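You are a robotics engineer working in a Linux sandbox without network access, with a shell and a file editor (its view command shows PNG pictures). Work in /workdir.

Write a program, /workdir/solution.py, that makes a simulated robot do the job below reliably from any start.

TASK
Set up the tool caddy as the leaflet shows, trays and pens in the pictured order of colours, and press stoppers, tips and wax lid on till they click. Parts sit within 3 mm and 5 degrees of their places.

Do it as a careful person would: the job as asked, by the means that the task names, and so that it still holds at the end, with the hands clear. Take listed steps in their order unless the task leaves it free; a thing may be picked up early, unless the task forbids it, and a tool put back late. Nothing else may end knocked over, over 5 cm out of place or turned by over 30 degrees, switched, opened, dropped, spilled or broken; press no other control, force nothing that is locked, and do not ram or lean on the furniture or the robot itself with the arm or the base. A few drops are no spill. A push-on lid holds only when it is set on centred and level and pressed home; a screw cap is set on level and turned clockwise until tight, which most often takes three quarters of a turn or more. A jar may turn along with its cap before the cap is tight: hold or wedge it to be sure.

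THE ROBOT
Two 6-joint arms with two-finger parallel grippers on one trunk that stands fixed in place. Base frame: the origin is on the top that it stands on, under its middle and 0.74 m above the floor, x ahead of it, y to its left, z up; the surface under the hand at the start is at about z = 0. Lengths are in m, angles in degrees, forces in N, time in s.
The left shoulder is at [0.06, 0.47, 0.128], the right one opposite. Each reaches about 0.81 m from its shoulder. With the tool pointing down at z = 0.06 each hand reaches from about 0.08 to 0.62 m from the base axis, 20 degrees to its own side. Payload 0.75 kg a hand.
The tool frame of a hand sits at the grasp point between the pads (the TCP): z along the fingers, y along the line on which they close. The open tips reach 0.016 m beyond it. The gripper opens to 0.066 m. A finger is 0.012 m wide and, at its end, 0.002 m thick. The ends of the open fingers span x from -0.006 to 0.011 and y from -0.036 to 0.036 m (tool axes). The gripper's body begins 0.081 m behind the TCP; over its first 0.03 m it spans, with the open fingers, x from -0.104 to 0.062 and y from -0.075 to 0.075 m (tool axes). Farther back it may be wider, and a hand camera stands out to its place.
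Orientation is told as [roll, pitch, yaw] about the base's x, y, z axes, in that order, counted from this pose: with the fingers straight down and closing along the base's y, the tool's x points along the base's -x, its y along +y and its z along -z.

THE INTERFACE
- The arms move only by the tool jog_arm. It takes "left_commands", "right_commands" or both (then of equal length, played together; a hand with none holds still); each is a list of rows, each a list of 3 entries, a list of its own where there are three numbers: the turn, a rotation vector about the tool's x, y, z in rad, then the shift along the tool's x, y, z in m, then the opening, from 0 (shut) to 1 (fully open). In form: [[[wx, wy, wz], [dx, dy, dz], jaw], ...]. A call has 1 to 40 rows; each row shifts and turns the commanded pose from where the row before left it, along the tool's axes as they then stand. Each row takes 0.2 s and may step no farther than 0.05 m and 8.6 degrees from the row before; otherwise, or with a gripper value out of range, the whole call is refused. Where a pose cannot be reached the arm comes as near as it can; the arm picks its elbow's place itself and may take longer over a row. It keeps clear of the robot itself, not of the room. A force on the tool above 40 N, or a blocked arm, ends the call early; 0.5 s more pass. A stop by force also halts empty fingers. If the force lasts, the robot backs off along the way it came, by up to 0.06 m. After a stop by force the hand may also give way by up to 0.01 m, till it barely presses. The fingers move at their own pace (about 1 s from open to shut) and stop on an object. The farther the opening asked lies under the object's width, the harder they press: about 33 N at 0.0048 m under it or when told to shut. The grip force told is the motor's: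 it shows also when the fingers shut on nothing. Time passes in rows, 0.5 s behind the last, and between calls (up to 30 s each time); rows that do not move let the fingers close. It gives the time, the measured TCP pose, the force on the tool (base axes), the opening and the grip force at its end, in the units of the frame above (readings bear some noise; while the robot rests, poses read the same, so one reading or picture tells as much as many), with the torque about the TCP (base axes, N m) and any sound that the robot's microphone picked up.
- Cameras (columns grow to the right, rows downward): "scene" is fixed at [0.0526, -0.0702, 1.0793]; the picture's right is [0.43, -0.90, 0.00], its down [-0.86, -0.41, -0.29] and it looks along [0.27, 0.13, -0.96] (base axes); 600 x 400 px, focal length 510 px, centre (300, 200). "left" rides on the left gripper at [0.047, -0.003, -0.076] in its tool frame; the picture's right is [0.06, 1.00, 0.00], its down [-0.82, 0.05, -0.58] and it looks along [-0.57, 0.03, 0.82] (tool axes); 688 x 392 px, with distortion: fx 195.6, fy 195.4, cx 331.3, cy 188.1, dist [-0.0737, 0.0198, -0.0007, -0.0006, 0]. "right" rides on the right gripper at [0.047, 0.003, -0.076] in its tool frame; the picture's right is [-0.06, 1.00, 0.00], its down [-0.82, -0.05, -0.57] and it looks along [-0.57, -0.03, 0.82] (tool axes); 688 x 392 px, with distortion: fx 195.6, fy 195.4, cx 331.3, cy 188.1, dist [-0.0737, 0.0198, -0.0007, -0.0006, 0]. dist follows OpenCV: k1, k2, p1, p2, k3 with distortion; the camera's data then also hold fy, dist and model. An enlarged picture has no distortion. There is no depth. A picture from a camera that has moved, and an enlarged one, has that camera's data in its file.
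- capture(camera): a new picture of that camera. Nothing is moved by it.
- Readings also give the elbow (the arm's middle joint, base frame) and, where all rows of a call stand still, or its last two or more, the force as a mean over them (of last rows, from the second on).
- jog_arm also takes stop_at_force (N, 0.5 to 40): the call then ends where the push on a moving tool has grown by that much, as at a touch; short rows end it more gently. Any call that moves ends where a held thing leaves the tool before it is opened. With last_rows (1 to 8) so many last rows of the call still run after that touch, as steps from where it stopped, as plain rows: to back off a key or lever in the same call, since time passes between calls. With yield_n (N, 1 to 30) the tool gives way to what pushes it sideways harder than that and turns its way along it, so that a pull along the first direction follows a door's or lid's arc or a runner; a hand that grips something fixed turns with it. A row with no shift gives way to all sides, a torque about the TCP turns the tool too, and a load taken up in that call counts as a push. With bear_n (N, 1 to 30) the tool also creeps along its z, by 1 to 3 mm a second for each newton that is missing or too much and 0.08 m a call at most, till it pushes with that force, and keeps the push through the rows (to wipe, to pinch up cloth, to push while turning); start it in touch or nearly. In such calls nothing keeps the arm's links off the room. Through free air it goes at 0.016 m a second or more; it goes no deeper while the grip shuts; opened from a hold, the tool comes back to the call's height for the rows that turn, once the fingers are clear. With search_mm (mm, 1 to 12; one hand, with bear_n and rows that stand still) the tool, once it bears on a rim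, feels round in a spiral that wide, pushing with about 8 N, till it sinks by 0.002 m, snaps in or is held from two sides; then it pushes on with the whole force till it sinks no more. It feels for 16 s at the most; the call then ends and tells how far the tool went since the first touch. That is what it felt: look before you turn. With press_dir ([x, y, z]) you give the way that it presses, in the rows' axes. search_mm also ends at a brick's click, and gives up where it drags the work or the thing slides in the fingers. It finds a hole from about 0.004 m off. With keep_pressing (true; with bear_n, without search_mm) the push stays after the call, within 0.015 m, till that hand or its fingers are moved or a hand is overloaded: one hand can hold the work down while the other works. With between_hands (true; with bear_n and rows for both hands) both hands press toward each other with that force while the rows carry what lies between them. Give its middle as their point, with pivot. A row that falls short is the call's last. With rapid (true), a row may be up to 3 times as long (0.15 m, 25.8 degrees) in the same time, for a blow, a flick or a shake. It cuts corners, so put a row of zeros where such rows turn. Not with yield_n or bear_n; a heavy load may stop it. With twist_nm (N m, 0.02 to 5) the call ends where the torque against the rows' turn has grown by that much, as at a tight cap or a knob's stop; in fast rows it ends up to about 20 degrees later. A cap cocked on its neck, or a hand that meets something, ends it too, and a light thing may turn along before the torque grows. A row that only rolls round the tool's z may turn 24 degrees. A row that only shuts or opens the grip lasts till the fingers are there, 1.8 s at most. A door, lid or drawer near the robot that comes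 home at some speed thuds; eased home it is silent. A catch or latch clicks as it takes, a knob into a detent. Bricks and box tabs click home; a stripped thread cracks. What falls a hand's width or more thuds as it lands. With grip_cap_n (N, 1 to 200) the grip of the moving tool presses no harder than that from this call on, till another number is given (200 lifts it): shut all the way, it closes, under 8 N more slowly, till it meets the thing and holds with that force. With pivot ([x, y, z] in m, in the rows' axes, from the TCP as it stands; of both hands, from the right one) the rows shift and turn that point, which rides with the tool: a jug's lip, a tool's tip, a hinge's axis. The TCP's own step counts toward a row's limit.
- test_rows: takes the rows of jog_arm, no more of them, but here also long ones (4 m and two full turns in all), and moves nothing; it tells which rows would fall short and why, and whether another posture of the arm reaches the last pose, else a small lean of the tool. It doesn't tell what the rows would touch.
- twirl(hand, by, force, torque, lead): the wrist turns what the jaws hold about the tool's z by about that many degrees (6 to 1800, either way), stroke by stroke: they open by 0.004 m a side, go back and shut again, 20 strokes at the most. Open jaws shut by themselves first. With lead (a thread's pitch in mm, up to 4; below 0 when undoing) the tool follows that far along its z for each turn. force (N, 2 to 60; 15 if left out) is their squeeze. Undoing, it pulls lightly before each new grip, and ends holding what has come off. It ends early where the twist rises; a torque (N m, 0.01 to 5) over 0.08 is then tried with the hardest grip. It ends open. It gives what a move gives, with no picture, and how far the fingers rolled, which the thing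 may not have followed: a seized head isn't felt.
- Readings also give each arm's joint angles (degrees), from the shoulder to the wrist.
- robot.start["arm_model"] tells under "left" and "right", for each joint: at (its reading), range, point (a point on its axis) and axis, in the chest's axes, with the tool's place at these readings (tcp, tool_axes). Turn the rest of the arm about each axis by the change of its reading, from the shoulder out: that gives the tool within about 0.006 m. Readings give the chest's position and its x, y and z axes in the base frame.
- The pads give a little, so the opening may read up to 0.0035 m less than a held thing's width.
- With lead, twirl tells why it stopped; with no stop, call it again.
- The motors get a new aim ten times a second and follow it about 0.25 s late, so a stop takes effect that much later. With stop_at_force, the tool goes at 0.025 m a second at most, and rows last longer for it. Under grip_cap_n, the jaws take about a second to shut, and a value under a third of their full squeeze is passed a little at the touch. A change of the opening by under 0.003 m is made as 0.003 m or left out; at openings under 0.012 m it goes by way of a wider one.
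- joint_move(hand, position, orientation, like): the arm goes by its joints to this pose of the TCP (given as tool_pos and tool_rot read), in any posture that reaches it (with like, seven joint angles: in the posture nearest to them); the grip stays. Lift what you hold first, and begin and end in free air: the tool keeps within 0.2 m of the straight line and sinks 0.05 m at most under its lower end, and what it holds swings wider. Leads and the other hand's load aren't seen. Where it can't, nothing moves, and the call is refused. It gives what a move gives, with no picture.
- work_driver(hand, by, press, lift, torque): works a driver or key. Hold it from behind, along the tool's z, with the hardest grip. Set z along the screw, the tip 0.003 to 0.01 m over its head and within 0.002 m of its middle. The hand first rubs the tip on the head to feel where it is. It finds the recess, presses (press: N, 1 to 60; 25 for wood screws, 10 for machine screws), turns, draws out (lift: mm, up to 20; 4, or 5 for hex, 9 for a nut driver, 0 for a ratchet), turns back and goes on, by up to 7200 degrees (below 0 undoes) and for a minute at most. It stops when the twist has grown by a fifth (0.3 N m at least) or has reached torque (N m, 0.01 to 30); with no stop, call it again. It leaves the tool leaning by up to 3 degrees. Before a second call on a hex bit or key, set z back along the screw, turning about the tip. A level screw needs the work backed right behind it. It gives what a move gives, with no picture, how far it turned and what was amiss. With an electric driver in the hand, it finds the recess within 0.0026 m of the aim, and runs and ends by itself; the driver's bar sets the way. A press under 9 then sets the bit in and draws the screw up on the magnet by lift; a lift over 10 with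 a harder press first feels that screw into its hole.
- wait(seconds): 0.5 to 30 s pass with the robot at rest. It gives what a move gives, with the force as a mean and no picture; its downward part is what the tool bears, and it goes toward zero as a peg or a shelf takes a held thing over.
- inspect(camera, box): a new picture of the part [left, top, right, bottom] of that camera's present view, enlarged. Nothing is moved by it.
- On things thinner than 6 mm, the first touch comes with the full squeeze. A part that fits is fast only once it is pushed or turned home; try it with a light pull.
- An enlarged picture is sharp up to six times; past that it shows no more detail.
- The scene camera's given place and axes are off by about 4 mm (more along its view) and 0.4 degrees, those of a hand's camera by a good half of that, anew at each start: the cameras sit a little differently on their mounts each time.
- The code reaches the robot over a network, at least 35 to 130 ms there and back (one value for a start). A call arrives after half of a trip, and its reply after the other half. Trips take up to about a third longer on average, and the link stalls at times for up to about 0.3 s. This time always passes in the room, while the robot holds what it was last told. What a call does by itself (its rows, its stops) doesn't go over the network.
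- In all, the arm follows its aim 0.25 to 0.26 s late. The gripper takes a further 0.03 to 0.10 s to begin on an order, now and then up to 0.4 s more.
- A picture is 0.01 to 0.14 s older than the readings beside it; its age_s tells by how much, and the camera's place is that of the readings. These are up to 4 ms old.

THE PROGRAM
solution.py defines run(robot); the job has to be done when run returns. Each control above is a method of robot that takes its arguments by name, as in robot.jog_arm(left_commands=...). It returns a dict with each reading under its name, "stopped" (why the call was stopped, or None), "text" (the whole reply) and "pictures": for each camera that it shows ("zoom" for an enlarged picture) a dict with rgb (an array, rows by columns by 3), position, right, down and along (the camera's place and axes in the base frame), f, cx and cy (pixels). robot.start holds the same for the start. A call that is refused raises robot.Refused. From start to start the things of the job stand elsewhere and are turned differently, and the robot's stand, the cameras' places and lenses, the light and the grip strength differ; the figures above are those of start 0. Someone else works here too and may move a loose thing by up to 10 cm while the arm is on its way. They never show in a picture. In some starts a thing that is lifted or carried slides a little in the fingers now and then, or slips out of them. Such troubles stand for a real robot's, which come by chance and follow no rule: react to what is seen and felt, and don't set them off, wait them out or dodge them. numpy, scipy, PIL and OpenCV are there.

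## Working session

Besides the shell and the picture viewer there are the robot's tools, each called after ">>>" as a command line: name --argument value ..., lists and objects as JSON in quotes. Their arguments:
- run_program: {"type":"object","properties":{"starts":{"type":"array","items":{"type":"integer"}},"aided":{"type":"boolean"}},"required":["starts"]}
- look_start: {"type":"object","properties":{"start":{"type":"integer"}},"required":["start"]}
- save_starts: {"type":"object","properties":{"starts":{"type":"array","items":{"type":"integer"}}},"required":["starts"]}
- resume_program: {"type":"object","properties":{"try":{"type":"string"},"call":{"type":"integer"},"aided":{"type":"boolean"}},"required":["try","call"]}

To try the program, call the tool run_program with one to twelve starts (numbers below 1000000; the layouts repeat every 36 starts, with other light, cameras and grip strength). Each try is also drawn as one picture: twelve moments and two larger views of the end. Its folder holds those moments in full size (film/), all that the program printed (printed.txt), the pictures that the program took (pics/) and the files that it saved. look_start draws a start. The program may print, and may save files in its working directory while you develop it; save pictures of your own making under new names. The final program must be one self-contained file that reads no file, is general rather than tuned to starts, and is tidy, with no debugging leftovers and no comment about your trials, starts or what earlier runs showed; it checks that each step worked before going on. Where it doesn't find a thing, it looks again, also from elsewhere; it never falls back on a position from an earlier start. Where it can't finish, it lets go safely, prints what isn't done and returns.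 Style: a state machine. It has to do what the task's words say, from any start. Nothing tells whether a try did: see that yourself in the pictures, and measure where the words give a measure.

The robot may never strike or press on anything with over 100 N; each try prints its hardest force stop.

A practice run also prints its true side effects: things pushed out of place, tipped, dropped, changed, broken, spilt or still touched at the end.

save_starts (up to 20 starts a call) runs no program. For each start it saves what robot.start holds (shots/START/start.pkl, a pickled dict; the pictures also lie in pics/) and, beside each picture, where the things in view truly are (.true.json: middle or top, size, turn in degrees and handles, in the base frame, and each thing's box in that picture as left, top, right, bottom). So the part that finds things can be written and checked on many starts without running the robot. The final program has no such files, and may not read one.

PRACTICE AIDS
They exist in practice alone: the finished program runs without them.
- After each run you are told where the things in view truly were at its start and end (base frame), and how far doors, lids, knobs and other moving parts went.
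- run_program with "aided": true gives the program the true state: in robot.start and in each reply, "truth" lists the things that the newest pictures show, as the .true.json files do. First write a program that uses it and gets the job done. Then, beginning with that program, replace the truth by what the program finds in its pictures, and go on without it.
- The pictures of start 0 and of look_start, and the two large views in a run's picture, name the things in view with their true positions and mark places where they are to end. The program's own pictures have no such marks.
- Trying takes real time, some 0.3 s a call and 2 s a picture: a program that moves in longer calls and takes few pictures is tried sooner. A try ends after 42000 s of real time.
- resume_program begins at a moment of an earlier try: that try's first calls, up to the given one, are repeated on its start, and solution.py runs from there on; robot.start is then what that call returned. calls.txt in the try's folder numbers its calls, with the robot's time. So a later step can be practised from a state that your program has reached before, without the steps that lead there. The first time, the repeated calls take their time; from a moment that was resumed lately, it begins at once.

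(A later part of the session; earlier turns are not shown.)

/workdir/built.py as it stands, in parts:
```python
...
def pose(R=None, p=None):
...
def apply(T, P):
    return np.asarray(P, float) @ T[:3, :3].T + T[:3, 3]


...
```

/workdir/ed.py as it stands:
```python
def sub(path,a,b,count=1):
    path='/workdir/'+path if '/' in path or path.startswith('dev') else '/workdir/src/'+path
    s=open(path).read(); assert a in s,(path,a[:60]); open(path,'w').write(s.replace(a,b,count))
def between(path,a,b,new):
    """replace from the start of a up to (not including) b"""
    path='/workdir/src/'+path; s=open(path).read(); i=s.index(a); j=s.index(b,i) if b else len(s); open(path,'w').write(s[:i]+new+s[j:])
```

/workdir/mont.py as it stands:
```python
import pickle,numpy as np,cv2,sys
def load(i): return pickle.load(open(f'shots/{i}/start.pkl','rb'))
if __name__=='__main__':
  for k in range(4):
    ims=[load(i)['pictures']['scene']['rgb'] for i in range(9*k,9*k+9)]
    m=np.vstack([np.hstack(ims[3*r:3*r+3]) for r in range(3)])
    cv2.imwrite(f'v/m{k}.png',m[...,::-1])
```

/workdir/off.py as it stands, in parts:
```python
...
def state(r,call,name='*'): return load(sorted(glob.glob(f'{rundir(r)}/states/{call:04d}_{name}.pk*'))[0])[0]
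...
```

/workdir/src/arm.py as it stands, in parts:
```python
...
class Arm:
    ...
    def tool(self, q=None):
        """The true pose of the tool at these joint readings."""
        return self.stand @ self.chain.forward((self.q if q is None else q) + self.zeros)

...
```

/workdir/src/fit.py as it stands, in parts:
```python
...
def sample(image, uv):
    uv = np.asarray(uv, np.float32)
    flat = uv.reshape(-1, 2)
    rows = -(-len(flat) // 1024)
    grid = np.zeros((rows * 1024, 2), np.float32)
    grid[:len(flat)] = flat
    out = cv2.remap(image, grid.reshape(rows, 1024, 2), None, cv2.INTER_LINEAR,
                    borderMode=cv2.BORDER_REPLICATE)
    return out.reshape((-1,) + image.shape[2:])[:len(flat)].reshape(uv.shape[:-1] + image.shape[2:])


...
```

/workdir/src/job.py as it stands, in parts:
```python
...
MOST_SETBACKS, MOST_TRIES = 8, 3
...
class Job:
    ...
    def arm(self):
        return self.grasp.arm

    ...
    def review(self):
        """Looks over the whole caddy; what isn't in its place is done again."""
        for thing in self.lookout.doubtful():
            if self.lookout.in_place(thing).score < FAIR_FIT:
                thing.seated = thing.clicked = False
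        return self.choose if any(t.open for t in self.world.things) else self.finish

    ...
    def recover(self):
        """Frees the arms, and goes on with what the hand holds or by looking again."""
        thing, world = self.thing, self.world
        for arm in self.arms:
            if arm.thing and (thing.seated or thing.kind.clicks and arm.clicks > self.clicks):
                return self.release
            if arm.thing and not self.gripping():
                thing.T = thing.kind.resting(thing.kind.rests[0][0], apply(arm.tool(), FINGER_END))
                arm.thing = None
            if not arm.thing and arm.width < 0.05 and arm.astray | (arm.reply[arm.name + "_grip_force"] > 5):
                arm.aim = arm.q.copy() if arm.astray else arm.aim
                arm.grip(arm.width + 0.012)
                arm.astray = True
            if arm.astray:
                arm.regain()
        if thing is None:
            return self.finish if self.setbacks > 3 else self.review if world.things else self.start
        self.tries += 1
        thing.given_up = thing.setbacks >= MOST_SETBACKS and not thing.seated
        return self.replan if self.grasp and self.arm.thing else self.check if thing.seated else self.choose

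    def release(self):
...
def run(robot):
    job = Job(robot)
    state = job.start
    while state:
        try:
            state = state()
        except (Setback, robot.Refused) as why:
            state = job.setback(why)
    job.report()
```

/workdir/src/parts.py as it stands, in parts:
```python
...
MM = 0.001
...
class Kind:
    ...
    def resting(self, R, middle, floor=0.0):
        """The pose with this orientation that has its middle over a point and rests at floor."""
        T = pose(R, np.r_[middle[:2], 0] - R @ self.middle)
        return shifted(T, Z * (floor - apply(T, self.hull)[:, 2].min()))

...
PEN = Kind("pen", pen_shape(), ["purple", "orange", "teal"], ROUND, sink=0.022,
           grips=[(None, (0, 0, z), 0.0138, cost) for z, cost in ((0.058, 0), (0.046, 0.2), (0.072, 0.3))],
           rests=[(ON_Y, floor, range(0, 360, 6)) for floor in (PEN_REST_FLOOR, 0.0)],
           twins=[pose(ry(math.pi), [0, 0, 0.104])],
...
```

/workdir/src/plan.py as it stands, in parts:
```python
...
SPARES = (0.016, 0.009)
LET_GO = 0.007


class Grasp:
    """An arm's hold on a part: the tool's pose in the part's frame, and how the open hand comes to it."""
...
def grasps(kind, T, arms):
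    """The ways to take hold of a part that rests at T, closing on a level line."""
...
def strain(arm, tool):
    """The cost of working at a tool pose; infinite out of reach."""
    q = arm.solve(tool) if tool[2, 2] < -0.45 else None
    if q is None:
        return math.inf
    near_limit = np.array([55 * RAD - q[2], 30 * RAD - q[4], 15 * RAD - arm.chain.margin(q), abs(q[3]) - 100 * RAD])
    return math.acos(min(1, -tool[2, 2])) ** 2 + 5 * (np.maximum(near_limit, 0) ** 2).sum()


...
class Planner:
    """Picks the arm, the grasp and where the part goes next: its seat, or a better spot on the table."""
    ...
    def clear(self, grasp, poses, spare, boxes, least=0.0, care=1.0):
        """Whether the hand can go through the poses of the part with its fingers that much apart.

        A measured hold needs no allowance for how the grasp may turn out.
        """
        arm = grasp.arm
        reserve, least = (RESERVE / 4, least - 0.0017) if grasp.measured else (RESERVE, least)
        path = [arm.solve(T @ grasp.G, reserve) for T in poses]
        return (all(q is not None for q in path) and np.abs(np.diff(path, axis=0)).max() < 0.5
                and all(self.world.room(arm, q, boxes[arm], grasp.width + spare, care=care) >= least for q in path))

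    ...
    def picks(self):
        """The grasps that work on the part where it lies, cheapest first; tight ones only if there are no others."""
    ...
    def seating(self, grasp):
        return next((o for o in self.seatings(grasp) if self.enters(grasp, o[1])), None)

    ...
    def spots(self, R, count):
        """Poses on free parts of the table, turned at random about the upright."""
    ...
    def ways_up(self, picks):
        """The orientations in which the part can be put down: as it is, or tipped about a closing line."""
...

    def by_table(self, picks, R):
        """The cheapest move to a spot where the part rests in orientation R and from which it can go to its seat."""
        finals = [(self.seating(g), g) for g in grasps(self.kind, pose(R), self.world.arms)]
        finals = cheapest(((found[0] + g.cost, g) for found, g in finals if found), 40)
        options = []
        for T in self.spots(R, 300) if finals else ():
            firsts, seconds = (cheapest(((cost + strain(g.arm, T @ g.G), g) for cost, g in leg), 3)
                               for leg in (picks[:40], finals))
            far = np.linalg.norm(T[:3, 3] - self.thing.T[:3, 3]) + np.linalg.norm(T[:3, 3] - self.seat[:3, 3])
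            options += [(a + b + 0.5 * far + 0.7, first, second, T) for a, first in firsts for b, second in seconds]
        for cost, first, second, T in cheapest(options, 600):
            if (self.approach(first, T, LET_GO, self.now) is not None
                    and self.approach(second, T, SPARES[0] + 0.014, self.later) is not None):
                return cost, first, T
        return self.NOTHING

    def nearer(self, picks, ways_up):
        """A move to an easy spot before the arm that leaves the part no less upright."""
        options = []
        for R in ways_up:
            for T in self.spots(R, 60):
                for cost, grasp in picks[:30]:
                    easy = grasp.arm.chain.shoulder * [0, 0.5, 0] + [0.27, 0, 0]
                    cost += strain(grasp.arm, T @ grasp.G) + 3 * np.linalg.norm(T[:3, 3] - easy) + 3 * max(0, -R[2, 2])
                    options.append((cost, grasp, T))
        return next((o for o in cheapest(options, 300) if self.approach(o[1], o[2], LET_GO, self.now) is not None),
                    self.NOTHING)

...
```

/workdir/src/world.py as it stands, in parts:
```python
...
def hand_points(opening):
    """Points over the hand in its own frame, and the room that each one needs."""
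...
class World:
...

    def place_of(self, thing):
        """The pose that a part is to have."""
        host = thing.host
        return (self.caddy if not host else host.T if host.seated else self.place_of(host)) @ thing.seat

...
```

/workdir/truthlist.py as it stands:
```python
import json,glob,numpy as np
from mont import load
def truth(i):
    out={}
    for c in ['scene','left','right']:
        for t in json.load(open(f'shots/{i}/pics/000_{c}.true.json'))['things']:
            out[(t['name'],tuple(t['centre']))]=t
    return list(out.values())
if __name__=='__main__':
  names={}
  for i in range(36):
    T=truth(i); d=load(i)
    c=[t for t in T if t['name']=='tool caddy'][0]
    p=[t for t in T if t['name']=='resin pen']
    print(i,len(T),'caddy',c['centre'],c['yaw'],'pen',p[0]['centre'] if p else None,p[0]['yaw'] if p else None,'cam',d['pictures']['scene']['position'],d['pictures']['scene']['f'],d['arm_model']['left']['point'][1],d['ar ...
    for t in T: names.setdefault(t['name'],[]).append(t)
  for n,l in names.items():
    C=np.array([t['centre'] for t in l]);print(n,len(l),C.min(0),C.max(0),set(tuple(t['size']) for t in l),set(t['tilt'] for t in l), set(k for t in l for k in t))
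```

```bash
cd /workdir && cat devrun.py && cat build.py && cat chk.py && cat stub.py
```

```text
"""dev harness: traces, checkpoints and resuming"""
import sys,os,pickle,glob,time,traceback,json
sys.path.insert(0,'/workdir/src')
import cv2; cv2.setNumThreads(1)
import tracing, job as J, parts
from job import *
np.set_printoptions(precision=2,suppress=True,linewidth=200)
class Proxy:
    def __init__(s,robot): s.r=robot; s.Refused=robot.Refused; s.start=robot.start; s.n=0; s.t=robot.start.get('t',0); s.last=robot.start
    def __getattr__(s,name):
        f=getattr(s.r,name)
        def call(**k):
            if name=='jog_arm' and DROP.get('job') is not None:
                r=inject(s,f,k)
                if r is not None: return r
            s.n+=1; r=f(**k)
            if 't' in r and 'left_tool_pos' in r: s.t=r['t']; s.last=r; s.moved=s.n
            if r.get('truth'): tracing.ON['truth']=r['truth']
            return r
        return call
DROP={}
def inject(s,f,k):
    job=DROP['job']; arm=job.arm; rows=k.get(arm.name+'_commands')
    if not rows or not arm.thing or len(rows)<3: return None
    n=max(1,int(len(rows)*DROP['rng'].uniform(0.15,0.95))); T=arm.tool()
    at=[]
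    for w,d,_ in rows: T=nudged(T,np.r_[d,w]); at.append(apply(T@arm.hold,arm.thing.kind.middle))
    over=lambda p:distances(np.array([[p[0],p[1],0.01]]),job.world.caddy_blocks())[0]<0.03+arm.thing.kind.half.max()
    if not DROP.get('anywhere'):
        while n>0 and over(at[n-1]): n-=1
    DROP['job']=None
    if n==0: return None
    key=arm.name+'_commands'; f(**{key:rows[:n]}); f(**{key:[[[0,0,0],[0,0,0],min(1,(arm.width+0.014)/0.066)]]}); r=dict(f(**{key:[[[0,0,0],[0,0,0],rows[0][2]]]})); s.n+=3; s.t=r['t']
    tracing.log('    INJECTED drop of',arm.thing.name,'at',(at[n-1]*1000).round(),'row',n,'of',len(rows)); DROP['done'].add(arm.thing.name)
    r['stopped']='injected slip'; return r
NAMED={k:v for k,v in vars(parts).items() if isinstance(v,Kind)}
class Out(pickle.Pickler):
    def persistent_id(s,o):
        if isinstance(o,Proxy): return 'robot'
        if isinstance(o,Kind): return [k for k,v in NAMED.items() if v is o][0]
class In(pickle.Unpickler):
    robot=None
    def persistent_load(s,i): return s.robot if i=='robot' else NAMED[i]
def save(job,state,p):
    os.makedirs('states',exist_ok=True)
    for v in job.views or []: v.cache={}
    job.world.hands={}
    for a in job.arms: a.reply={k:v for k,v in a.reply.items() if k!='pictures'}
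    Out(open(f'states/{p.n:04d}_{state.__name__}.pkl','wb')).dump((job,state.__name__,p.n,tracing.ON['n']))
def load(path,robot=None):
    u=In(open(path,'rb')); u.robot=robot; return u.load()
def run(robot):
    tracing.ON['print']=True; p=Proxy(robot); t0=time.time(); conf=json.load(open('/workdir/conf.json'))
    if conf.get('resume') and robot.start.get('t',1)>0:
        job,name,p.n,tracing.ON['n']=load(conf['resume'],p); state=getattr(job,conf.get('state') or name)
        if conf.get("exec"): exec(conf["exec"],dict(globals(),job=job,p=p))
    else: job=Job(p); state=job.start
    while state:
        save(job,state,p)
        tracing.log(f'[{p.n} t={p.t:.0f} cpu={time.process_time():.0f}] {state.__name__} {job.thing.name if job.thing and state.__name__ in ("locate","insert","check") else ""}')
        if conf.get('stop') and eval(conf['stop']): break
        if conf.get('drop'):
            DROP.setdefault('rng',np.random.default_rng(int(abs(robot.start['left_wrist_force'][1]*1000+robot.start['pictures']['scene']['position'][0]*1e5)))); DROP.setdefault('done',set()); DROP['anywhere']=conf.get('anywhere')
            DROP['job']=job if state.__name__=='carry' and job.thing.name not in DROP['done'] and DROP['rng'].random()<conf['drop'] else None
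        try: state=state()
        except Exception as why:
            tracing.log('    SETBACK',job.thing and job.thing.name,why,'at',' < '.join(f'{f.name}:{f.lineno}' for f in traceback.extract_tb(why.__traceback__)[:0:-1]),f'call {p.n}')
            Out(open(f'states/{p.n:04d}_setback.pk','wb')).dump((job,'setback',p.n,tracing.ON['n']))
            if not isinstance(why,(Setback,robot.Refused)): tracing.log(traceback.format_exc()); break
            state=job.setback(why)
            if conf.get('halt') and eval(conf['halt']): break
    job.report()
import re,sys
HEAD='''"""Sets up the tool caddy as its leaflet shows.

The hand cameras find the caddy, the leaflet and the parts by fitting models of their edges, and the
caddy also serves to calibrate both arms. A state machine (Job) then takes the parts in the leaflet's
order: trays, stoppers, wax pot, lid, pens, tips. It measures each hold and each seat before a part goes
in, presses till it hears the click, looks at the result, and after a setback looks again and goes on.

Lengths are in m and angles in rad unless marked; poses are 4 x 4 matrices in the base frame.
"""
'''
out=[]
for name in 'geom fit parts arm sight world plan look job'.split():
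    lines=[l for l in open(f'src/{name}.py').read().split('\n') if not re.match(r'from \w+ import \*',l) and not re.match(r'\s*trace(_fit|_view|_sound|_move|_call)?\(',l)]
    out.append('\n'.join(lines).strip('\n'))
text=HEAD+'\n\n\n'.join(out)+'\n'
compile(text,'solution.py','exec')
open(sys.argv[1] if len(sys.argv)>1 else 'solution.py','w').write(text)
print(len(text.split('\n')),'lines;',sum(len(l)>120 for l in text.split('\n')),'over 120')
# chk.py: paste the "at the end" lines on stdin; prints the worst deviations
import sys,re,math,numpy as np
S={'spouted tray':([(x,-26) for x in(-96,-32,32,96)],21,360),'resin pen':([(x,58) for x in(-96,-36,24)],68,0),'wax pot':([(96,58)],23,0),'wax pot lid':([(96,58)],33,0),
   'spout stopper':([(x,11.1) for x in(-96,-32,32,96)],29,180),'placer tip':([(x,58) for x in(-96,-36,24)],129,180)}
for line in sys.stdin:
    I=re.findall(r'([a-z ]+) middle \[([^]]*)\], turned (-?[\d.]+)',line)
    if not I: continue
    I=[(n.strip(),np.array(eval(p))*1000,float(a)) for n,p,a in I]; _,c,ca=I[0]; co,si=math.cos(math.radians(ca)),math.sin(math.radians(ca)); w=[0,0,0]
    for n,p,a in I[1:]:
        d=p-c; x,y=co*d[0]+si*d[1],-si*d[0]+co*d[1]; seats,z,m=S[n]
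        w=np.maximum(w,[min(math.hypot(x-u,y-v) for u,v in seats),abs(p[2]-z),abs((a-ca+m/2)%m-m/2) if m else 0])
    print(len(I),'xy %.1f z %.0f yaw %.0f'%tuple(w))
import sys; sys.path.insert(0,'/workdir')
from devrun import run
```

```bash
cd /workdir && ls runs | tail -12 && cat tr.sh && grep -n "INJECTED\|SETBACK\|plan " runs/037_start129/trace.txt | cut -c1-170 | sed -n 1,70p
```

```text
033_start42
033_start7
034_start7
035_start7
036_start115
036_start119
036_start130
036_start149
037_start108
037_start109
037_start122
037_start129
#!/bin/bash
# tr.sh RUN[:start] [grep -v pattern]
r=${1%%:*}; s=${1#*:}; [ "$s" = "$1" ] && s='*'
cat /workdir/runs/$(printf %03d $r)_start$s/trace.txt | sed 's/-of-the-/-/; s/ of the / /; s/^    \. / /' | uniq | grep -vE "${2:-^\$}" | cut -c1-${3:-140}
48:[76 t=159 cpu=27] plan 
49:    . plan left True 45.20 [0.0 0.0 -1.0] [0.0 0.0 -1.0]
52:    SETBACK green tray it has moved at take:108 < pick:130 call 78
61:[84 t=174 cpu=28] plan 
62:    . plan left True 45.20 [-0.0 0.0 -1.0] [-0.0 0.0 -1.0]
96:[115 t=219 cpu=30] plan 
97:    . plan left True 45.20 [0.0 0.0 -1.0] [0.0 0.0 -1.0]
129:[144 t=262 cpu=31] plan 
130:    . plan left True 45.20 [0.0 0.0 -1.0] [0.0 -0.0 -1.0]
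138:    INJECTED drop of pink tray at [333. 197.  64.] row 5 of 15
139:    SETBACK pink tray injected slip at send:145 < follow:165 < reach:171 < travel:176 < carry:171 call 155
145:[160 t=283 cpu=32] plan 
146:    . plan left True 45.20 [-0.0 -0.0 -1.0] [-0.0 0.0 -1.0]
178:[189 t=323 cpu=34] plan 
179:    . plan right True 45.20 [0.4 -0.0 -0.9] [0.4 -0.0 -0.9]
209:[219 t=380 cpu=36] plan 
210:    . plan left True 16.20 [-0.7 -0.0 -0.7] [0.7 0.0 -0.7]
218:    INJECTED drop of stopper of the green tray at [352. 161.  48.] row 12 of 20
219:    SETBACK stopper of the green tray injected slip at send:145 < follow:165 < reach:171 < travel:176 < carry:171 call 230
230:[241 t=414 cpu=37] plan 
231:    . plan left False 16.20 [-0.0 0.0 -1.0] [-0.0 0.0 -1.0]
244:[256 t=441 cpu=45] plan 
245:    . plan left False 16.20 [-0.0 -0.0 -1.0] [0.0 -0.0 -1.0]
258:[271 t=472 cpu=53] plan 
259:    . plan left False 16.20 [-0.0 -0.0 -1.0] [0.0 -0.0 -1.0]
272:[286 t=500 cpu=61] plan 
273:    . plan left False 16.20 [-0.0 -0.0 -1.0] [-0.0 -0.0 -1.0]
287:[302 t=536 cpu=69] plan 
288:    . plan left False 10.00 [0.6 -0.0 -0.8] [-0.8 0.0 -0.6]
299:    SETBACK stopper of the green tray moving it doesn't bring it nearer to its place at set_down:149 call 317
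305:[319 t=566 cpu=74] plan 
306:    . plan left True 10.00 [-0.7 0.0 -0.7] [0.7 -0.0 -0.7]
349:[353 t=619 cpu=75] plan 
350:    . plan left True 16.20 [-0.8 0.0 -0.6] [0.6 0.0 -0.8]
383:[380 t=657 cpu=76] plan 
384:    . plan left True 16.20 [-0.7 -0.0 -0.7] [0.7 0.0 -0.7]
421:[410 t=706 cpu=78] plan 
422:    . plan left False 16.20 [-0.0 0.0 -1.0] [-0.0 0.0 -1.0]
439:[429 t=730 cpu=79] plan 
440:    . plan right True 16.20 [-0.7 -0.0 -0.7] [0.7 0.0 -0.7]
475:[457 t=774 cpu=81] plan 
476:    . plan right True 34.00 [-0.0 -0.0 -1.0] [0.0 0.0 -1.0]
506:[484 t=811 cpu=82] plan 
507:    . plan right True 35.00 [-0.0 0.0 -1.0] [0.0 -0.0 -1.0]
546:[515 t=851 cpu=84] plan 
547:    . plan right True 13.80 [-0.6 0.0 -0.8] [0.8 -0.0 -0.6]
578:[543 t=898 cpu=86] plan 
579:    . plan right True 13.80 [-0.7 -0.0 -0.7] [0.7 -0.0 -0.7]
586:    INJECTED drop of orange pen at [ 326. -252.   77.] row 5 of 25
587:    SETBACK orange pen injected slip at send:145 < follow:165 < reach:171 < travel:176 < carry:171 call 553
595:[560 t=923 cpu=88] plan 
596:    . plan right True 13.80 [-0.6 0.0 -0.8] [0.8 -0.0 -0.6]
622:[583 t=961 cpu=90] plan 
623:    . plan right True 13.80 [-0.7 0.0 -0.7] [0.7 -0.0 -0.7]
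630:    INJECTED drop of teal pen at [ 345. -266.  108.] row 8 of 27
631:    SETBACK teal pen injected slip at send:145 < follow:165 < reach:171 < travel:176 < carry:171 call 593
640:[602 t=993 cpu=92] plan 
641:    . plan right True 13.80 [-0.5 0.0 -0.9] [0.9 -0.0 -0.5]
673:[631 t=1043 cpu=94] plan 
674:    . plan right True 14.00 [-0.7 -0.0 -0.7] [0.7 -0.0 -0.7]
681:    INJECTED drop of tip of the purple pen at [104. -69.  73.] row 8 of 17
682:    SETBACK tip of the purple pen injected slip at send:145 < follow:165 < reach:171 < travel:176 < carry:171 call 641
691:[650 t=1072 cpu=97] plan 
692:    . plan left False 25.80 [0.1 -0.0 -1.0] [0.1 0.0 -1.0]
709:[670 t=1106 cpu=99] plan 
710:    . plan left False 14.00 [-0.7 0.0 -0.7] [0.7 -0.0 -0.7]
724:[686 t=1134 cpu=103] plan 
725:    . plan left True 14.00 [0.0 0.0 -1.0] [0.0 0.0 -1.0]
776:[733 t=1203 cpu=106] plan 
777:    . plan right True 14.00 [-0.7 0.0 -0.7] [0.7 0.0 -0.7]
```

```bash
cd /workdir && cat off.py && cat t33.py && ls runs/037_start129/states | grep plan | head -12
```

```text
"""offline replay helpers"""
from devrun import *
from dev import sheet
def rundir(r):
    a=str(r).split(':'); return sorted(glob.glob(f'/workdir/runs/{int(a[0]):03d}_start{a[1] if len(a)>1 else "*"}'))[0]
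def state(r,call,name='*'): return load(sorted(glob.glob(f'{rundir(r)}/states/{call:04d}_{name}.pk*'))[0])[0]
def view_of(r,n,job):
    d=pickle.load(open(f'{rundir(r)}/views/{n:03d}.pkl','rb')); a=[a for a in job.arms if a.name==d['arm']][0]
    v=View(dict(rgb=cv2.imdecode(d['png'],1),f=d['f'],cx=d['centre'][0]+.5,cy=d['centre'][1]+.5),a.camera(d['q'])); v.arm,v.q,v.opening,v.number=a,d['q'],d['opening'],n; v.held=[(a.thing.kind.shape,a.tool(v.q)@a.hold)] if a.thing else []; return v
def scratch():
    import shutil; shutil.rmtree('/workdir/runs/000_start0',ignore_errors=True); os.makedirs('/workdir/runs/000_start0'); os.chdir('/workdir/runs/000_start0'); tracing.ON['print']=True; tracing.log=print
from off import *
r,c=sys.argv[1],int(sys.argv[2])
job=state(r,c,'plan'); th=job.thing; P=Planner(job.world,th); print(r,th.middle*1000,heading(th.T[:3,2])/RAD, th.T[:3,2], job.world.caddy[:3,3], job.world.leaflet[:3,3])
picks=P.picks(); print('picks',len(picks),'reach',len(P.reachable()))
for cost,g in P.reachable()[:int(sys.argv[3])]:
    q=g.arm.solve(th.T@g.G); 
    boxes=P.now[g.arm]; Pn,need=hand_points(g.width+0.009); W=apply(g.arm.tool(q),Pn)
    d=[(distances(W,[b])-need).min() for b in boxes]
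    cl=(np.hypot(sample(job.world.clutter,(W[:,:2]-MAP_LOW)/MAP_CELL),np.maximum(W[:,2]-0.12,0))-need).min()
    print(g.arm.name,round(cost,2),(th.T@g.G)[:3,2].round(2),round(job.world.room(g.arm,q,boxes,g.width+0.009)*1000,1),'box',np.argmin(d),boxes[np.argmin(d)][0][:3,3].round(2),round(min(d)*1000,1),'table',round((W[:,2]-need).min()*1000,1),'clutter',round(cl*1000,1))
for c,g in picks[:8]: print('pick',g.arm.name,round(c,2),(th.T@g.G)[:3,2].round(2),g.way,g.spare)
print([R[2].round(2) for R in P.ways_up(picks)])
0076_plan.pkl
0084_plan.pkl
0115_plan.pkl
0144_plan.pkl
0160_plan.pkl
0189_plan.pkl
0219_plan.pkl
0241_plan.pkl
0256_plan.pkl
0271_plan.pkl
0286_plan.pkl
0302_plan.pkl
```

```bash
cd /workdir && cat > t38.py <<'E'
from off import *
np.set_printoptions(precision=2,suppress=True)
for c in (241,256,271,286,302):
    job=state('37:129',c,'plan'); th=job.thing; P=Planner(job.world,th); picks=P.picks()
    print(c,th.middle*1000,'up',th.T[2,:3],'z',th.T[:3,2],len(picks),[R[2].round(1) for R in P.ways_up(picks)])
    for R in P.ways_up(picks):
        t=time.time(); finals=[(P.seating(g),g) for g in grasps(P.kind,pose(R),P.world.arms)]
        print('   ',R[2].round(1),'finals',sum(f is not None for f,_ in finals),'by_table',P.by_table(picks,R)[0],round(time.time()-t,1))
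E
python t38.py
```

```text
241 [289.77 159.5   14.79] up [ 0. -0. -1.] z [ 0.  0. -1.] 51 [array([ 0., -0., -1.]), array([ 0.,  1., -0.]), array([ 0., -1.,  0.]), array([-1., -0., -0.]), array([ 1., -0.,  0.])]
    [ 0. -0. -1.] finals 0 by_table inf 0.0
    [ 0.  1. -0.] finals 16 by_table inf 1.8
    [ 0. -1.  0.] finals 16 by_table inf 1.8
    [-1. -0. -0.] finals 16 by_table inf 1.7
    [ 1. -0.  0.] finals 16 by_table inf 1.7
256 [259.22 220.64  14.16] up [-0.  0. -1.] z [-0.  0. -1.] 52 [array([-0.,  0., -1.]), array([-0.,  1.,  0.]), array([-0., -1., -0.]), array([-1.,  0.,  0.]), array([ 1.,  0., -0.])]
    [-0.  0. -1.] finals 0 by_table inf 0.0
    [-0.  1.  0.] finals 16 by_table inf 1.7
    [-0. -1. -0.] finals 16 by_table inf 1.7
    [-1.  0.  0.] finals 16 by_table inf 1.6
    [ 1.  0. -0.] finals 16 by_table inf 1.7
271 [268.33 218.67  14.24] up [-0.  0. -1.] z [-0. -0. -1.] 52 [array([-0.,  0., -1.]), array([ 0.,  1., -0.]), array([ 0., -1.,  0.]), array([-1., -0., -0.]), array([ 1., -0.,  0.])]
    [-0.  0. -1.] finals 0 by_table inf 0.0
    [ 0.  1. -0.] finals 16 by_table inf 1.7
    [ 0. -1.  0.] finals 16 by_table inf 1.7
    [-1. -0. -0.] finals 16 by_table inf 1.7
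    [ 1. -0.  0.] finals 16 by_table inf 1.7
286 [241.25 241.33  13.9 ] up [-0. -0. -1.] z [ 0. -0. -1.] 54 [array([-0., -0., -1.]), array([0., 1., 0.]), array([ 0., -1., -0.]), array([-1.,  0., -0.]), array([1., 0., 0.])]
    [-0. -0. -1.] finals 0 by_table inf 0.0
    [0. 1. 0.] finals 16 by_table inf 1.7
    [ 0. -1. -0.] finals 16 by_table inf 1.7
    [-1.  0. -0.] finals 16 by_table inf 1.7
    [1. 0. 0.] finals 16 by_table inf 1.7
302 [252.37 214.18  14.13] up [-0.  0. -1.] z [-0. -0. -1.] 52 [array([-0.,  0., -1.]), array([ 0.,  1., -0.]), array([ 0., -1.,  0.]), array([-1., -0., -0.]), array([ 1., -0.,  0.])]
    [-0.  0. -1.] finals 0 by_table inf 0.0
    [ 0.  1. -0.] finals 16 by_table inf 1.8
    [ 0. -1.  0.] finals 16 by_table inf 1.7
    [-1. -0. -0.] finals 16 by_table inf 0.4
    [ 1. -0.  0.] finals 16 by_table 3.738939298564893 0.4
```

```bash
cd /workdir && cat > e1.py <<'E'
from ed import *
sub('fit.py','rows = -(-len(flat) // 1024)','rows = len(flat) // 1024 + 1')
sub('plan.py','''    def by_table(self, picks, R):
        """The cheapest move to a spot where the part rests in orientation R and from which it can go to its seat."""
        finals =''','''    def over_table(self, picks, R):
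        """Those of the picks with which the hand stays over the table when the part rests in orientation R."""
        T = self.kind.resting(R, np.zeros(2))

        def room(grasp):
            P, need = hand_points(grasp.width + LET_GO)
            return (apply(T @ grasp.G, P)[:, 2] - need).min() + MEASURED_GAIN * grasp.measured

        return [(cost, g) for cost, g in picks if (T @ g.G)[2, 2] < LEAST_DOWN and room(g) >= 0]

    def by_table(self, picks, R):
        """The cheapest move to a spot where the part rests in orientation R and from which it can go to its seat."""
        picks = self.over_table(picks, R)
        finals =''')
sub('plan.py','for T in self.spots(R, 300) if finals else ():','for T in self.spots(R, 300) if picks and finals else ():')
sub('plan.py','''        for R in ways_up:
            for T in self.spots(R, 60):
                for cost, grasp in picks[:30]:
''','''        for R in ways_up:
            for T, (cost, grasp) in itertools.product(self.spots(R, 60), self.over_table(picks, R)[:30]):
''')
sub('plan.py','''                    easy = grasp.arm.chain.shoulder * [0, 0.5, 0] + [0.27, 0, 0]
                    cost += strain(grasp.arm, T @ grasp.G) + 3 * np.linalg.norm(T[:3, 3] - easy) + 3 * max(0, -R[2, 2])
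                    options.append((cost, grasp, T))
''','''                easy = grasp.arm.chain.shoulder * [0, 0.5, 0] + [0.27, 0, 0]
                cost += strain(grasp.arm, T @ grasp.G) + 3 * np.linalg.norm(T[:3, 3] - easy) + 3 * max(0, -R[2, 2])
                options.append((cost + self.thing.moves * (R is ways_up[0]), grasp, T))
''')
sub('plan.py','LET_GO = 0.007\n','LET_GO = 0.007\nMEASURED_GAIN = 0.0017\nLEAST_DOWN = -0.45\n')
sub('plan.py','least - 0.0017) if','least - MEASURED_GAIN) if')
sub('plan.py','if tool[2, 2] < -0.45 else','if tool[2, 2] < LEAST_DOWN else')
sub('parts.py','''           grips=[(None, (0, 0, z), 0.0138, cost) for z, cost in ((0.058, 0), (0.046, 0.2), (0.072, 0.3))],
''','''           grips=[(None, (0, 0, z * MM), 0.0138, cost)
                  for z, cost in ((58, 0), (46, 0.2), (72, 0.3), (88, 2), (22, 2))],
''')
sub('world.py','''    def place_of(self, thing):''','''    def postpone(self, thing):
        """Lets the other parts of its kind go first."""
        kinds = [t.kind for t in self.things]
        self.things.sort(key=lambda t: (kinds.index(t.kind), t is thing))

    def place_of(self, thing):''')
sub('job.py','''        return self.replan if self.grasp and self.arm.thing else self.check if thing.seated else self.choose
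''','''        if self.grasp and self.arm.thing:
            return self.replan
        if thing.setbacks > 2:
            world.postpone(thing)
        return self.check if thing.seated else self.choose
''')
sub('job.py','''        """Looks over the whole caddy; what isn't in its place is done again."""
''','''        """Looks over the whole caddy; what isn't in its place is done again, and once also what was given up."""
        for thing in (t for t in self.world.things if t.given_up and self.reviews == 1):
            thing.given_up, thing.setbacks, thing.moves = False, MOST_SETBACKS - 4, 0
''')
sub('job.py','except (Setback, robot.Refused) as why:','except Exception as why:')
E
python e1.py && python t38.py
```

```text
241 [289.77 159.5   14.79] up [ 0. -0. -1.] z [ 0.  0. -1.] 51 [array([ 0., -0., -1.]), array([ 0.,  1., -0.]), array([ 0., -1.,  0.]), array([-1., -0., -0.]), array([ 1., -0.,  0.])]
    [ 0. -0. -1.] finals 0 by_table inf 0.0
    [ 0.  1. -0.] finals 16 by_table inf 0.2
    [ 0. -1.  0.] finals 16 by_table inf 0.2
    [-1. -0. -0.] finals 16 by_table 3.6975886431330993 0.4
    [ 1. -0.  0.] finals 16 by_table 3.6979610410528965 0.4
256 [259.22 220.64  14.16] up [-0.  0. -1.] z [-0.  0. -1.] 52 [array([-0.,  0., -1.]), array([-0.,  1.,  0.]), array([-0., -1., -0.]), array([-1.,  0.,  0.]), array([ 1.,  0., -0.])]
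    [-0.  0. -1.] finals 0 by_table inf 0.0
    [-0.  1.  0.] finals 16 by_table inf 0.2
    [-0. -1. -0.] finals 16 by_table inf 0.2
    [-1.  0.  0.] finals 16 by_table 3.703612318544451 0.4
    [ 1.  0. -0.] finals 16 by_table inf 0.2
271 [268.33 218.67  14.24] up [-0.  0. -1.] z [-0. -0. -1.] 52 [array([-0.,  0., -1.]), array([ 0.,  1., -0.]), array([ 0., -1.,  0.]), array([-1., -0., -0.]), array([ 1., -0.,  0.])]
    [-0.  0. -1.] finals 0 by_table inf 0.0
    [ 0.  1. -0.] finals 16 by_table inf 0.2
    [ 0. -1.  0.] finals 16 by_table inf 0.2
    [-1. -0. -0.] finals 16 by_table 3.695552799930586 0.4
    [ 1. -0.  0.] finals 16 by_table 3.698085683107455 0.4
286 [241.25 241.33  13.9 ] up [-0. -0. -1.] z [ 0. -0. -1.] 54 [array([-0., -0., -1.]), array([0., 1., 0.]), array([ 0., -1., -0.]), array([-1.,  0., -0.]), array([1., 0., 0.])]
    [-0. -0. -1.] finals 0 by_table inf 0.0
    [0. 1. 0.] finals 16 by_table inf 0.2
    [ 0. -1. -0.] finals 16 by_table inf 0.2
    [-1.  0. -0.] finals 16 by_table 3.713691779905557 0.4
    [1. 0. 0.] finals 16 by_table 3.7168088164545203 0.4
302 [252.37 214.18  14.13] up [-0.  0. -1.] z [-0. -0. -1.] 52 [array([-0.,  0., -1.]), array([ 0.,  1., -0.]), array([ 0., -1.,  0.]), array([-1., -0., -0.]), array([ 1., -0.,  0.])]
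    [-0.  0. -1.] finals 0 by_table inf 0.0
    [ 0.  1. -0.] finals 16 by_table inf 0.2
    [ 0. -1.  0.] finals 16 by_table inf 0.2
    [-1. -0. -0.] finals 16 by_table 3.85644765196409 0.4
    [ 1. -0.  0.] finals 16 by_table 3.705992973703591 0.4
```

```bash
cd /workdir && cat > e1.py <<'E'
from ed import *
sub('plan.py','options.append((cost + self.thing.moves * (R is ways_up[0]), grasp, T))','options.append((cost, grasp, T))')
sub('job.py','''        if thing.setbacks > 2:
            world.postpone(thing)
        return self.check if thing.seated else self.choose
''','''        if thing.open and thing.setbacks > 2:
            world.postpone(thing)
        return self.check if thing.seated else self.choose
''')
E
python e1.py && python build.py built.py && cat t7.py && time python t7.py 3 7 2>&1 | tail -40
```

```text
2508 lines; 0 over 120
# offline check of the planner on all layouts from the truth
from dev import *
from plan import *
from mont import load
from truthlist import truth
import time
leaf=pickle.load(open('leaf.pkl','rb'))
class R: pass
def setup(i):
    r=R(); r.start=load(i); arms=[Arm(r,'left'),Arm(r,'right')]; w=World(arms); tr=truth(i)
    c=[t for t in tr if t['name']=='tool caddy'][0]; w.caddy=pose(rz(c['yaw']*RAD),c['centre'][:2]+[0])
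    w.leaflet=pose(rz(heading(leaf[i][:3,0])+math.pi/2)@SHEET_LEAN,[leaf[i][0,3],leaf[i][1,3],0.004]); w.middle=w.caddy[1,3]; w.wall=pickle.load(open("walls.pkl","rb")).get(i,0.70); w.clutter=np.ones((450,237),np.float32)
    for kind,name,R0,fl in ((TRAY,'spouted tray',np.eye(3),0),(STOPPER,'spout stopper',rx(90*RAD),0),(POT,'wax pot',np.eye(3),0),(LID,'wax pot lid',np.eye(3),0),(PEN,'resin pen',rx(90*RAD),0.012),(TIP,'placer tip',ry(90*RAD),0)):
        for k,t in enumerate([t for t in tr if t['name']==name]):
            th=Thing(kind,kind.colours[k],None); w.things.append(th); w.put(th,kind.resting(rz(t['yaw']*RAD)@R0,np.array(t['centre']),fl))
            th.seat={TRAY:lambda:TRAY_SEATS[k],STOPPER:lambda:TRAY_SEATS[k]@STOPPER_SEAT,POT:lambda:POT_SEAT,LID:lambda:POT_SEAT@LID_SEAT,PEN:lambda:PEN_SEATS[k],TIP:lambda:PEN_SEATS[k]@TIP_SEAT}[kind]()
    return w
tilt=lambda T:round(math.degrees(math.acos(min(1,-T[2,2])))*(1 if T[2,0]>=0 else -1))
def do(w,th,most=4):
    s=th.kind.name[:2]+':'
    for n in range(most):
        P=Planner(w,th)
        try: g,T,final=P.choose(P.picks())
        except Setback: return s+'FAIL'
        s+=g.arm.name[0].upper()+(f'<{g.width*1000:.0f}>' if g.cost>0.35 else '')+('' if g.way[2]==HOVER else '~')+('' if g.spare>0.01 else '!')+(f'{tilt(th.T@g.G)}/{tilt(T@g.G)}' if tilt(th.T@g.G) or tilt(T@g.G) else '')+('' if final else '>' if abs(T[2,:3]@th.T[2,:3])>.9 else '^>'); th.T=T; th.moves+=1
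        if final: break
    return s
if __name__=='__main__':
  for i in map(int,sys.argv[1:]):
    w=setup(i); out=[]; t0=time.time()
    for th in w.things:
        if th.kind in (PEN,TIP):
            out+=['ASIDE '+do(w,t,1) for t in w.things if t.open and t is not th and not t.moves and Planner(w,t).walled_in()]
        s=do(w,th)
        th.T=w.caddy@th.seat; th.seated=True; out+=[s] if any(c in s for c in 'F<~!^') or s.count('>')>1 else ['+' if '>' in s else '.']
    print(i,*out,round(time.time()-t0),flush=True)
3 . . . . st:L<28>-53/-53>L-45/45 + + + . . . . + . . 8
7 . . . . . . . . . . . . + . + 8
real	0m15.:00s
user	0m15.972s
sys	0m0.093s
```

```bash
cd /workdir && (python t7.py $(seq 0 17) > a.txt 2>&1 & python t7.py $(seq 18 35) > b.txt 2>&1; wait); cat a.txt b.txt | cut -c1-200
```

```text
0 . . . . . + + + . . . . . . . 9
1 . tr:L<21>-15/-15 . . . . . + . + . + . . . 11
2 . . tr:L<2>-60/-60>L15/15 . . . . + . . ASIDE ti:R15/15> . . . + . 11
3 . . . . st:L<28>-53/-53>L-45/45 + + + . . . . + . . 8
4 . . . tr:R<2>23/23 . + . + . . + . . + . 10
5 . . . . + + . . . . . . + + + 12
6 . . . . . . . + . . . . + + + 10
7 . . . . . . . . . . . . + . + 8
8 . . . tr:R<21>8/8 + . + . . ASIDE ti:R23/23> . . . . . . 10
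9 . . . . . . st:R!-45/45 + . + . . . . . 9
10 . . . . + . . . . + . . . . . 9
11 . . . . . . st:L<28>>L-45/45 . . ASIDE ti:L> . . . . . . 8
12 . . . . . . + + . + . . . . . 11
13 . tr:L<2> . tr:L<2>23/23 . . . + . + . . . . . 9
14 . . . . + . . + . . . . . . . 9
15 . . . . . + + . . . . . . ti:R!-45/45 + 8
16 . . . . . . . + . + . . . . . 10
17 . . . tr:L<2> . + st:R!-45/45 st:R45/-45^>L . . . . . + . 13
18 . . . . . . . . . + . + ti:R<26>8/8>R-52/38 . + 13
19 . . . . . . . + . . . . . . . 8
20 . . . tr:L<2>15/15 + . . + . + . . . . . 12
21 . . . . . . . + . . . . . . . 7
22 . . . tr:L<2>15/15 . . . . . + . + . . . 11
23 . . . . . + . . . + . . . . + 9
24 . . . . . . . + . + . . . . . 10
25 . . tr:L<2> . . + + . . . . . . + . 8
26 . . . tr:L<2>15/15 . . . + . ASIDE ti:R8/8> . . . . + + 10
27 . . . tr:L<2>15/15 . . + . . . . . . . . 7
28 . . . + st:R!30/-60 + . + . + . . . . . 12
29 tr:L<2>23/23 . . . . . st:L<28>>L-45/45 . . ASIDE ti:R<26>-8/-8> . . . . . + 9
30 tr:L>L>L<2>45/45 . . . + + . + . . . . + . . 14
31 . . . tr:L<2>15/15 . . + . . . . . + . . 8
32 . . . . . . + st:L<28>15/15>L-45/45 . . . . . . . 8
33 . . . + . st:R~>R-45/45 + + . + + + . . . 17
34 . . . . . . + . . . . . . . . 7
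35 . . . tr:L<2>15/15 st:R!-38/53 . st:L!>L-45/45 . . . . . . . . 7
```

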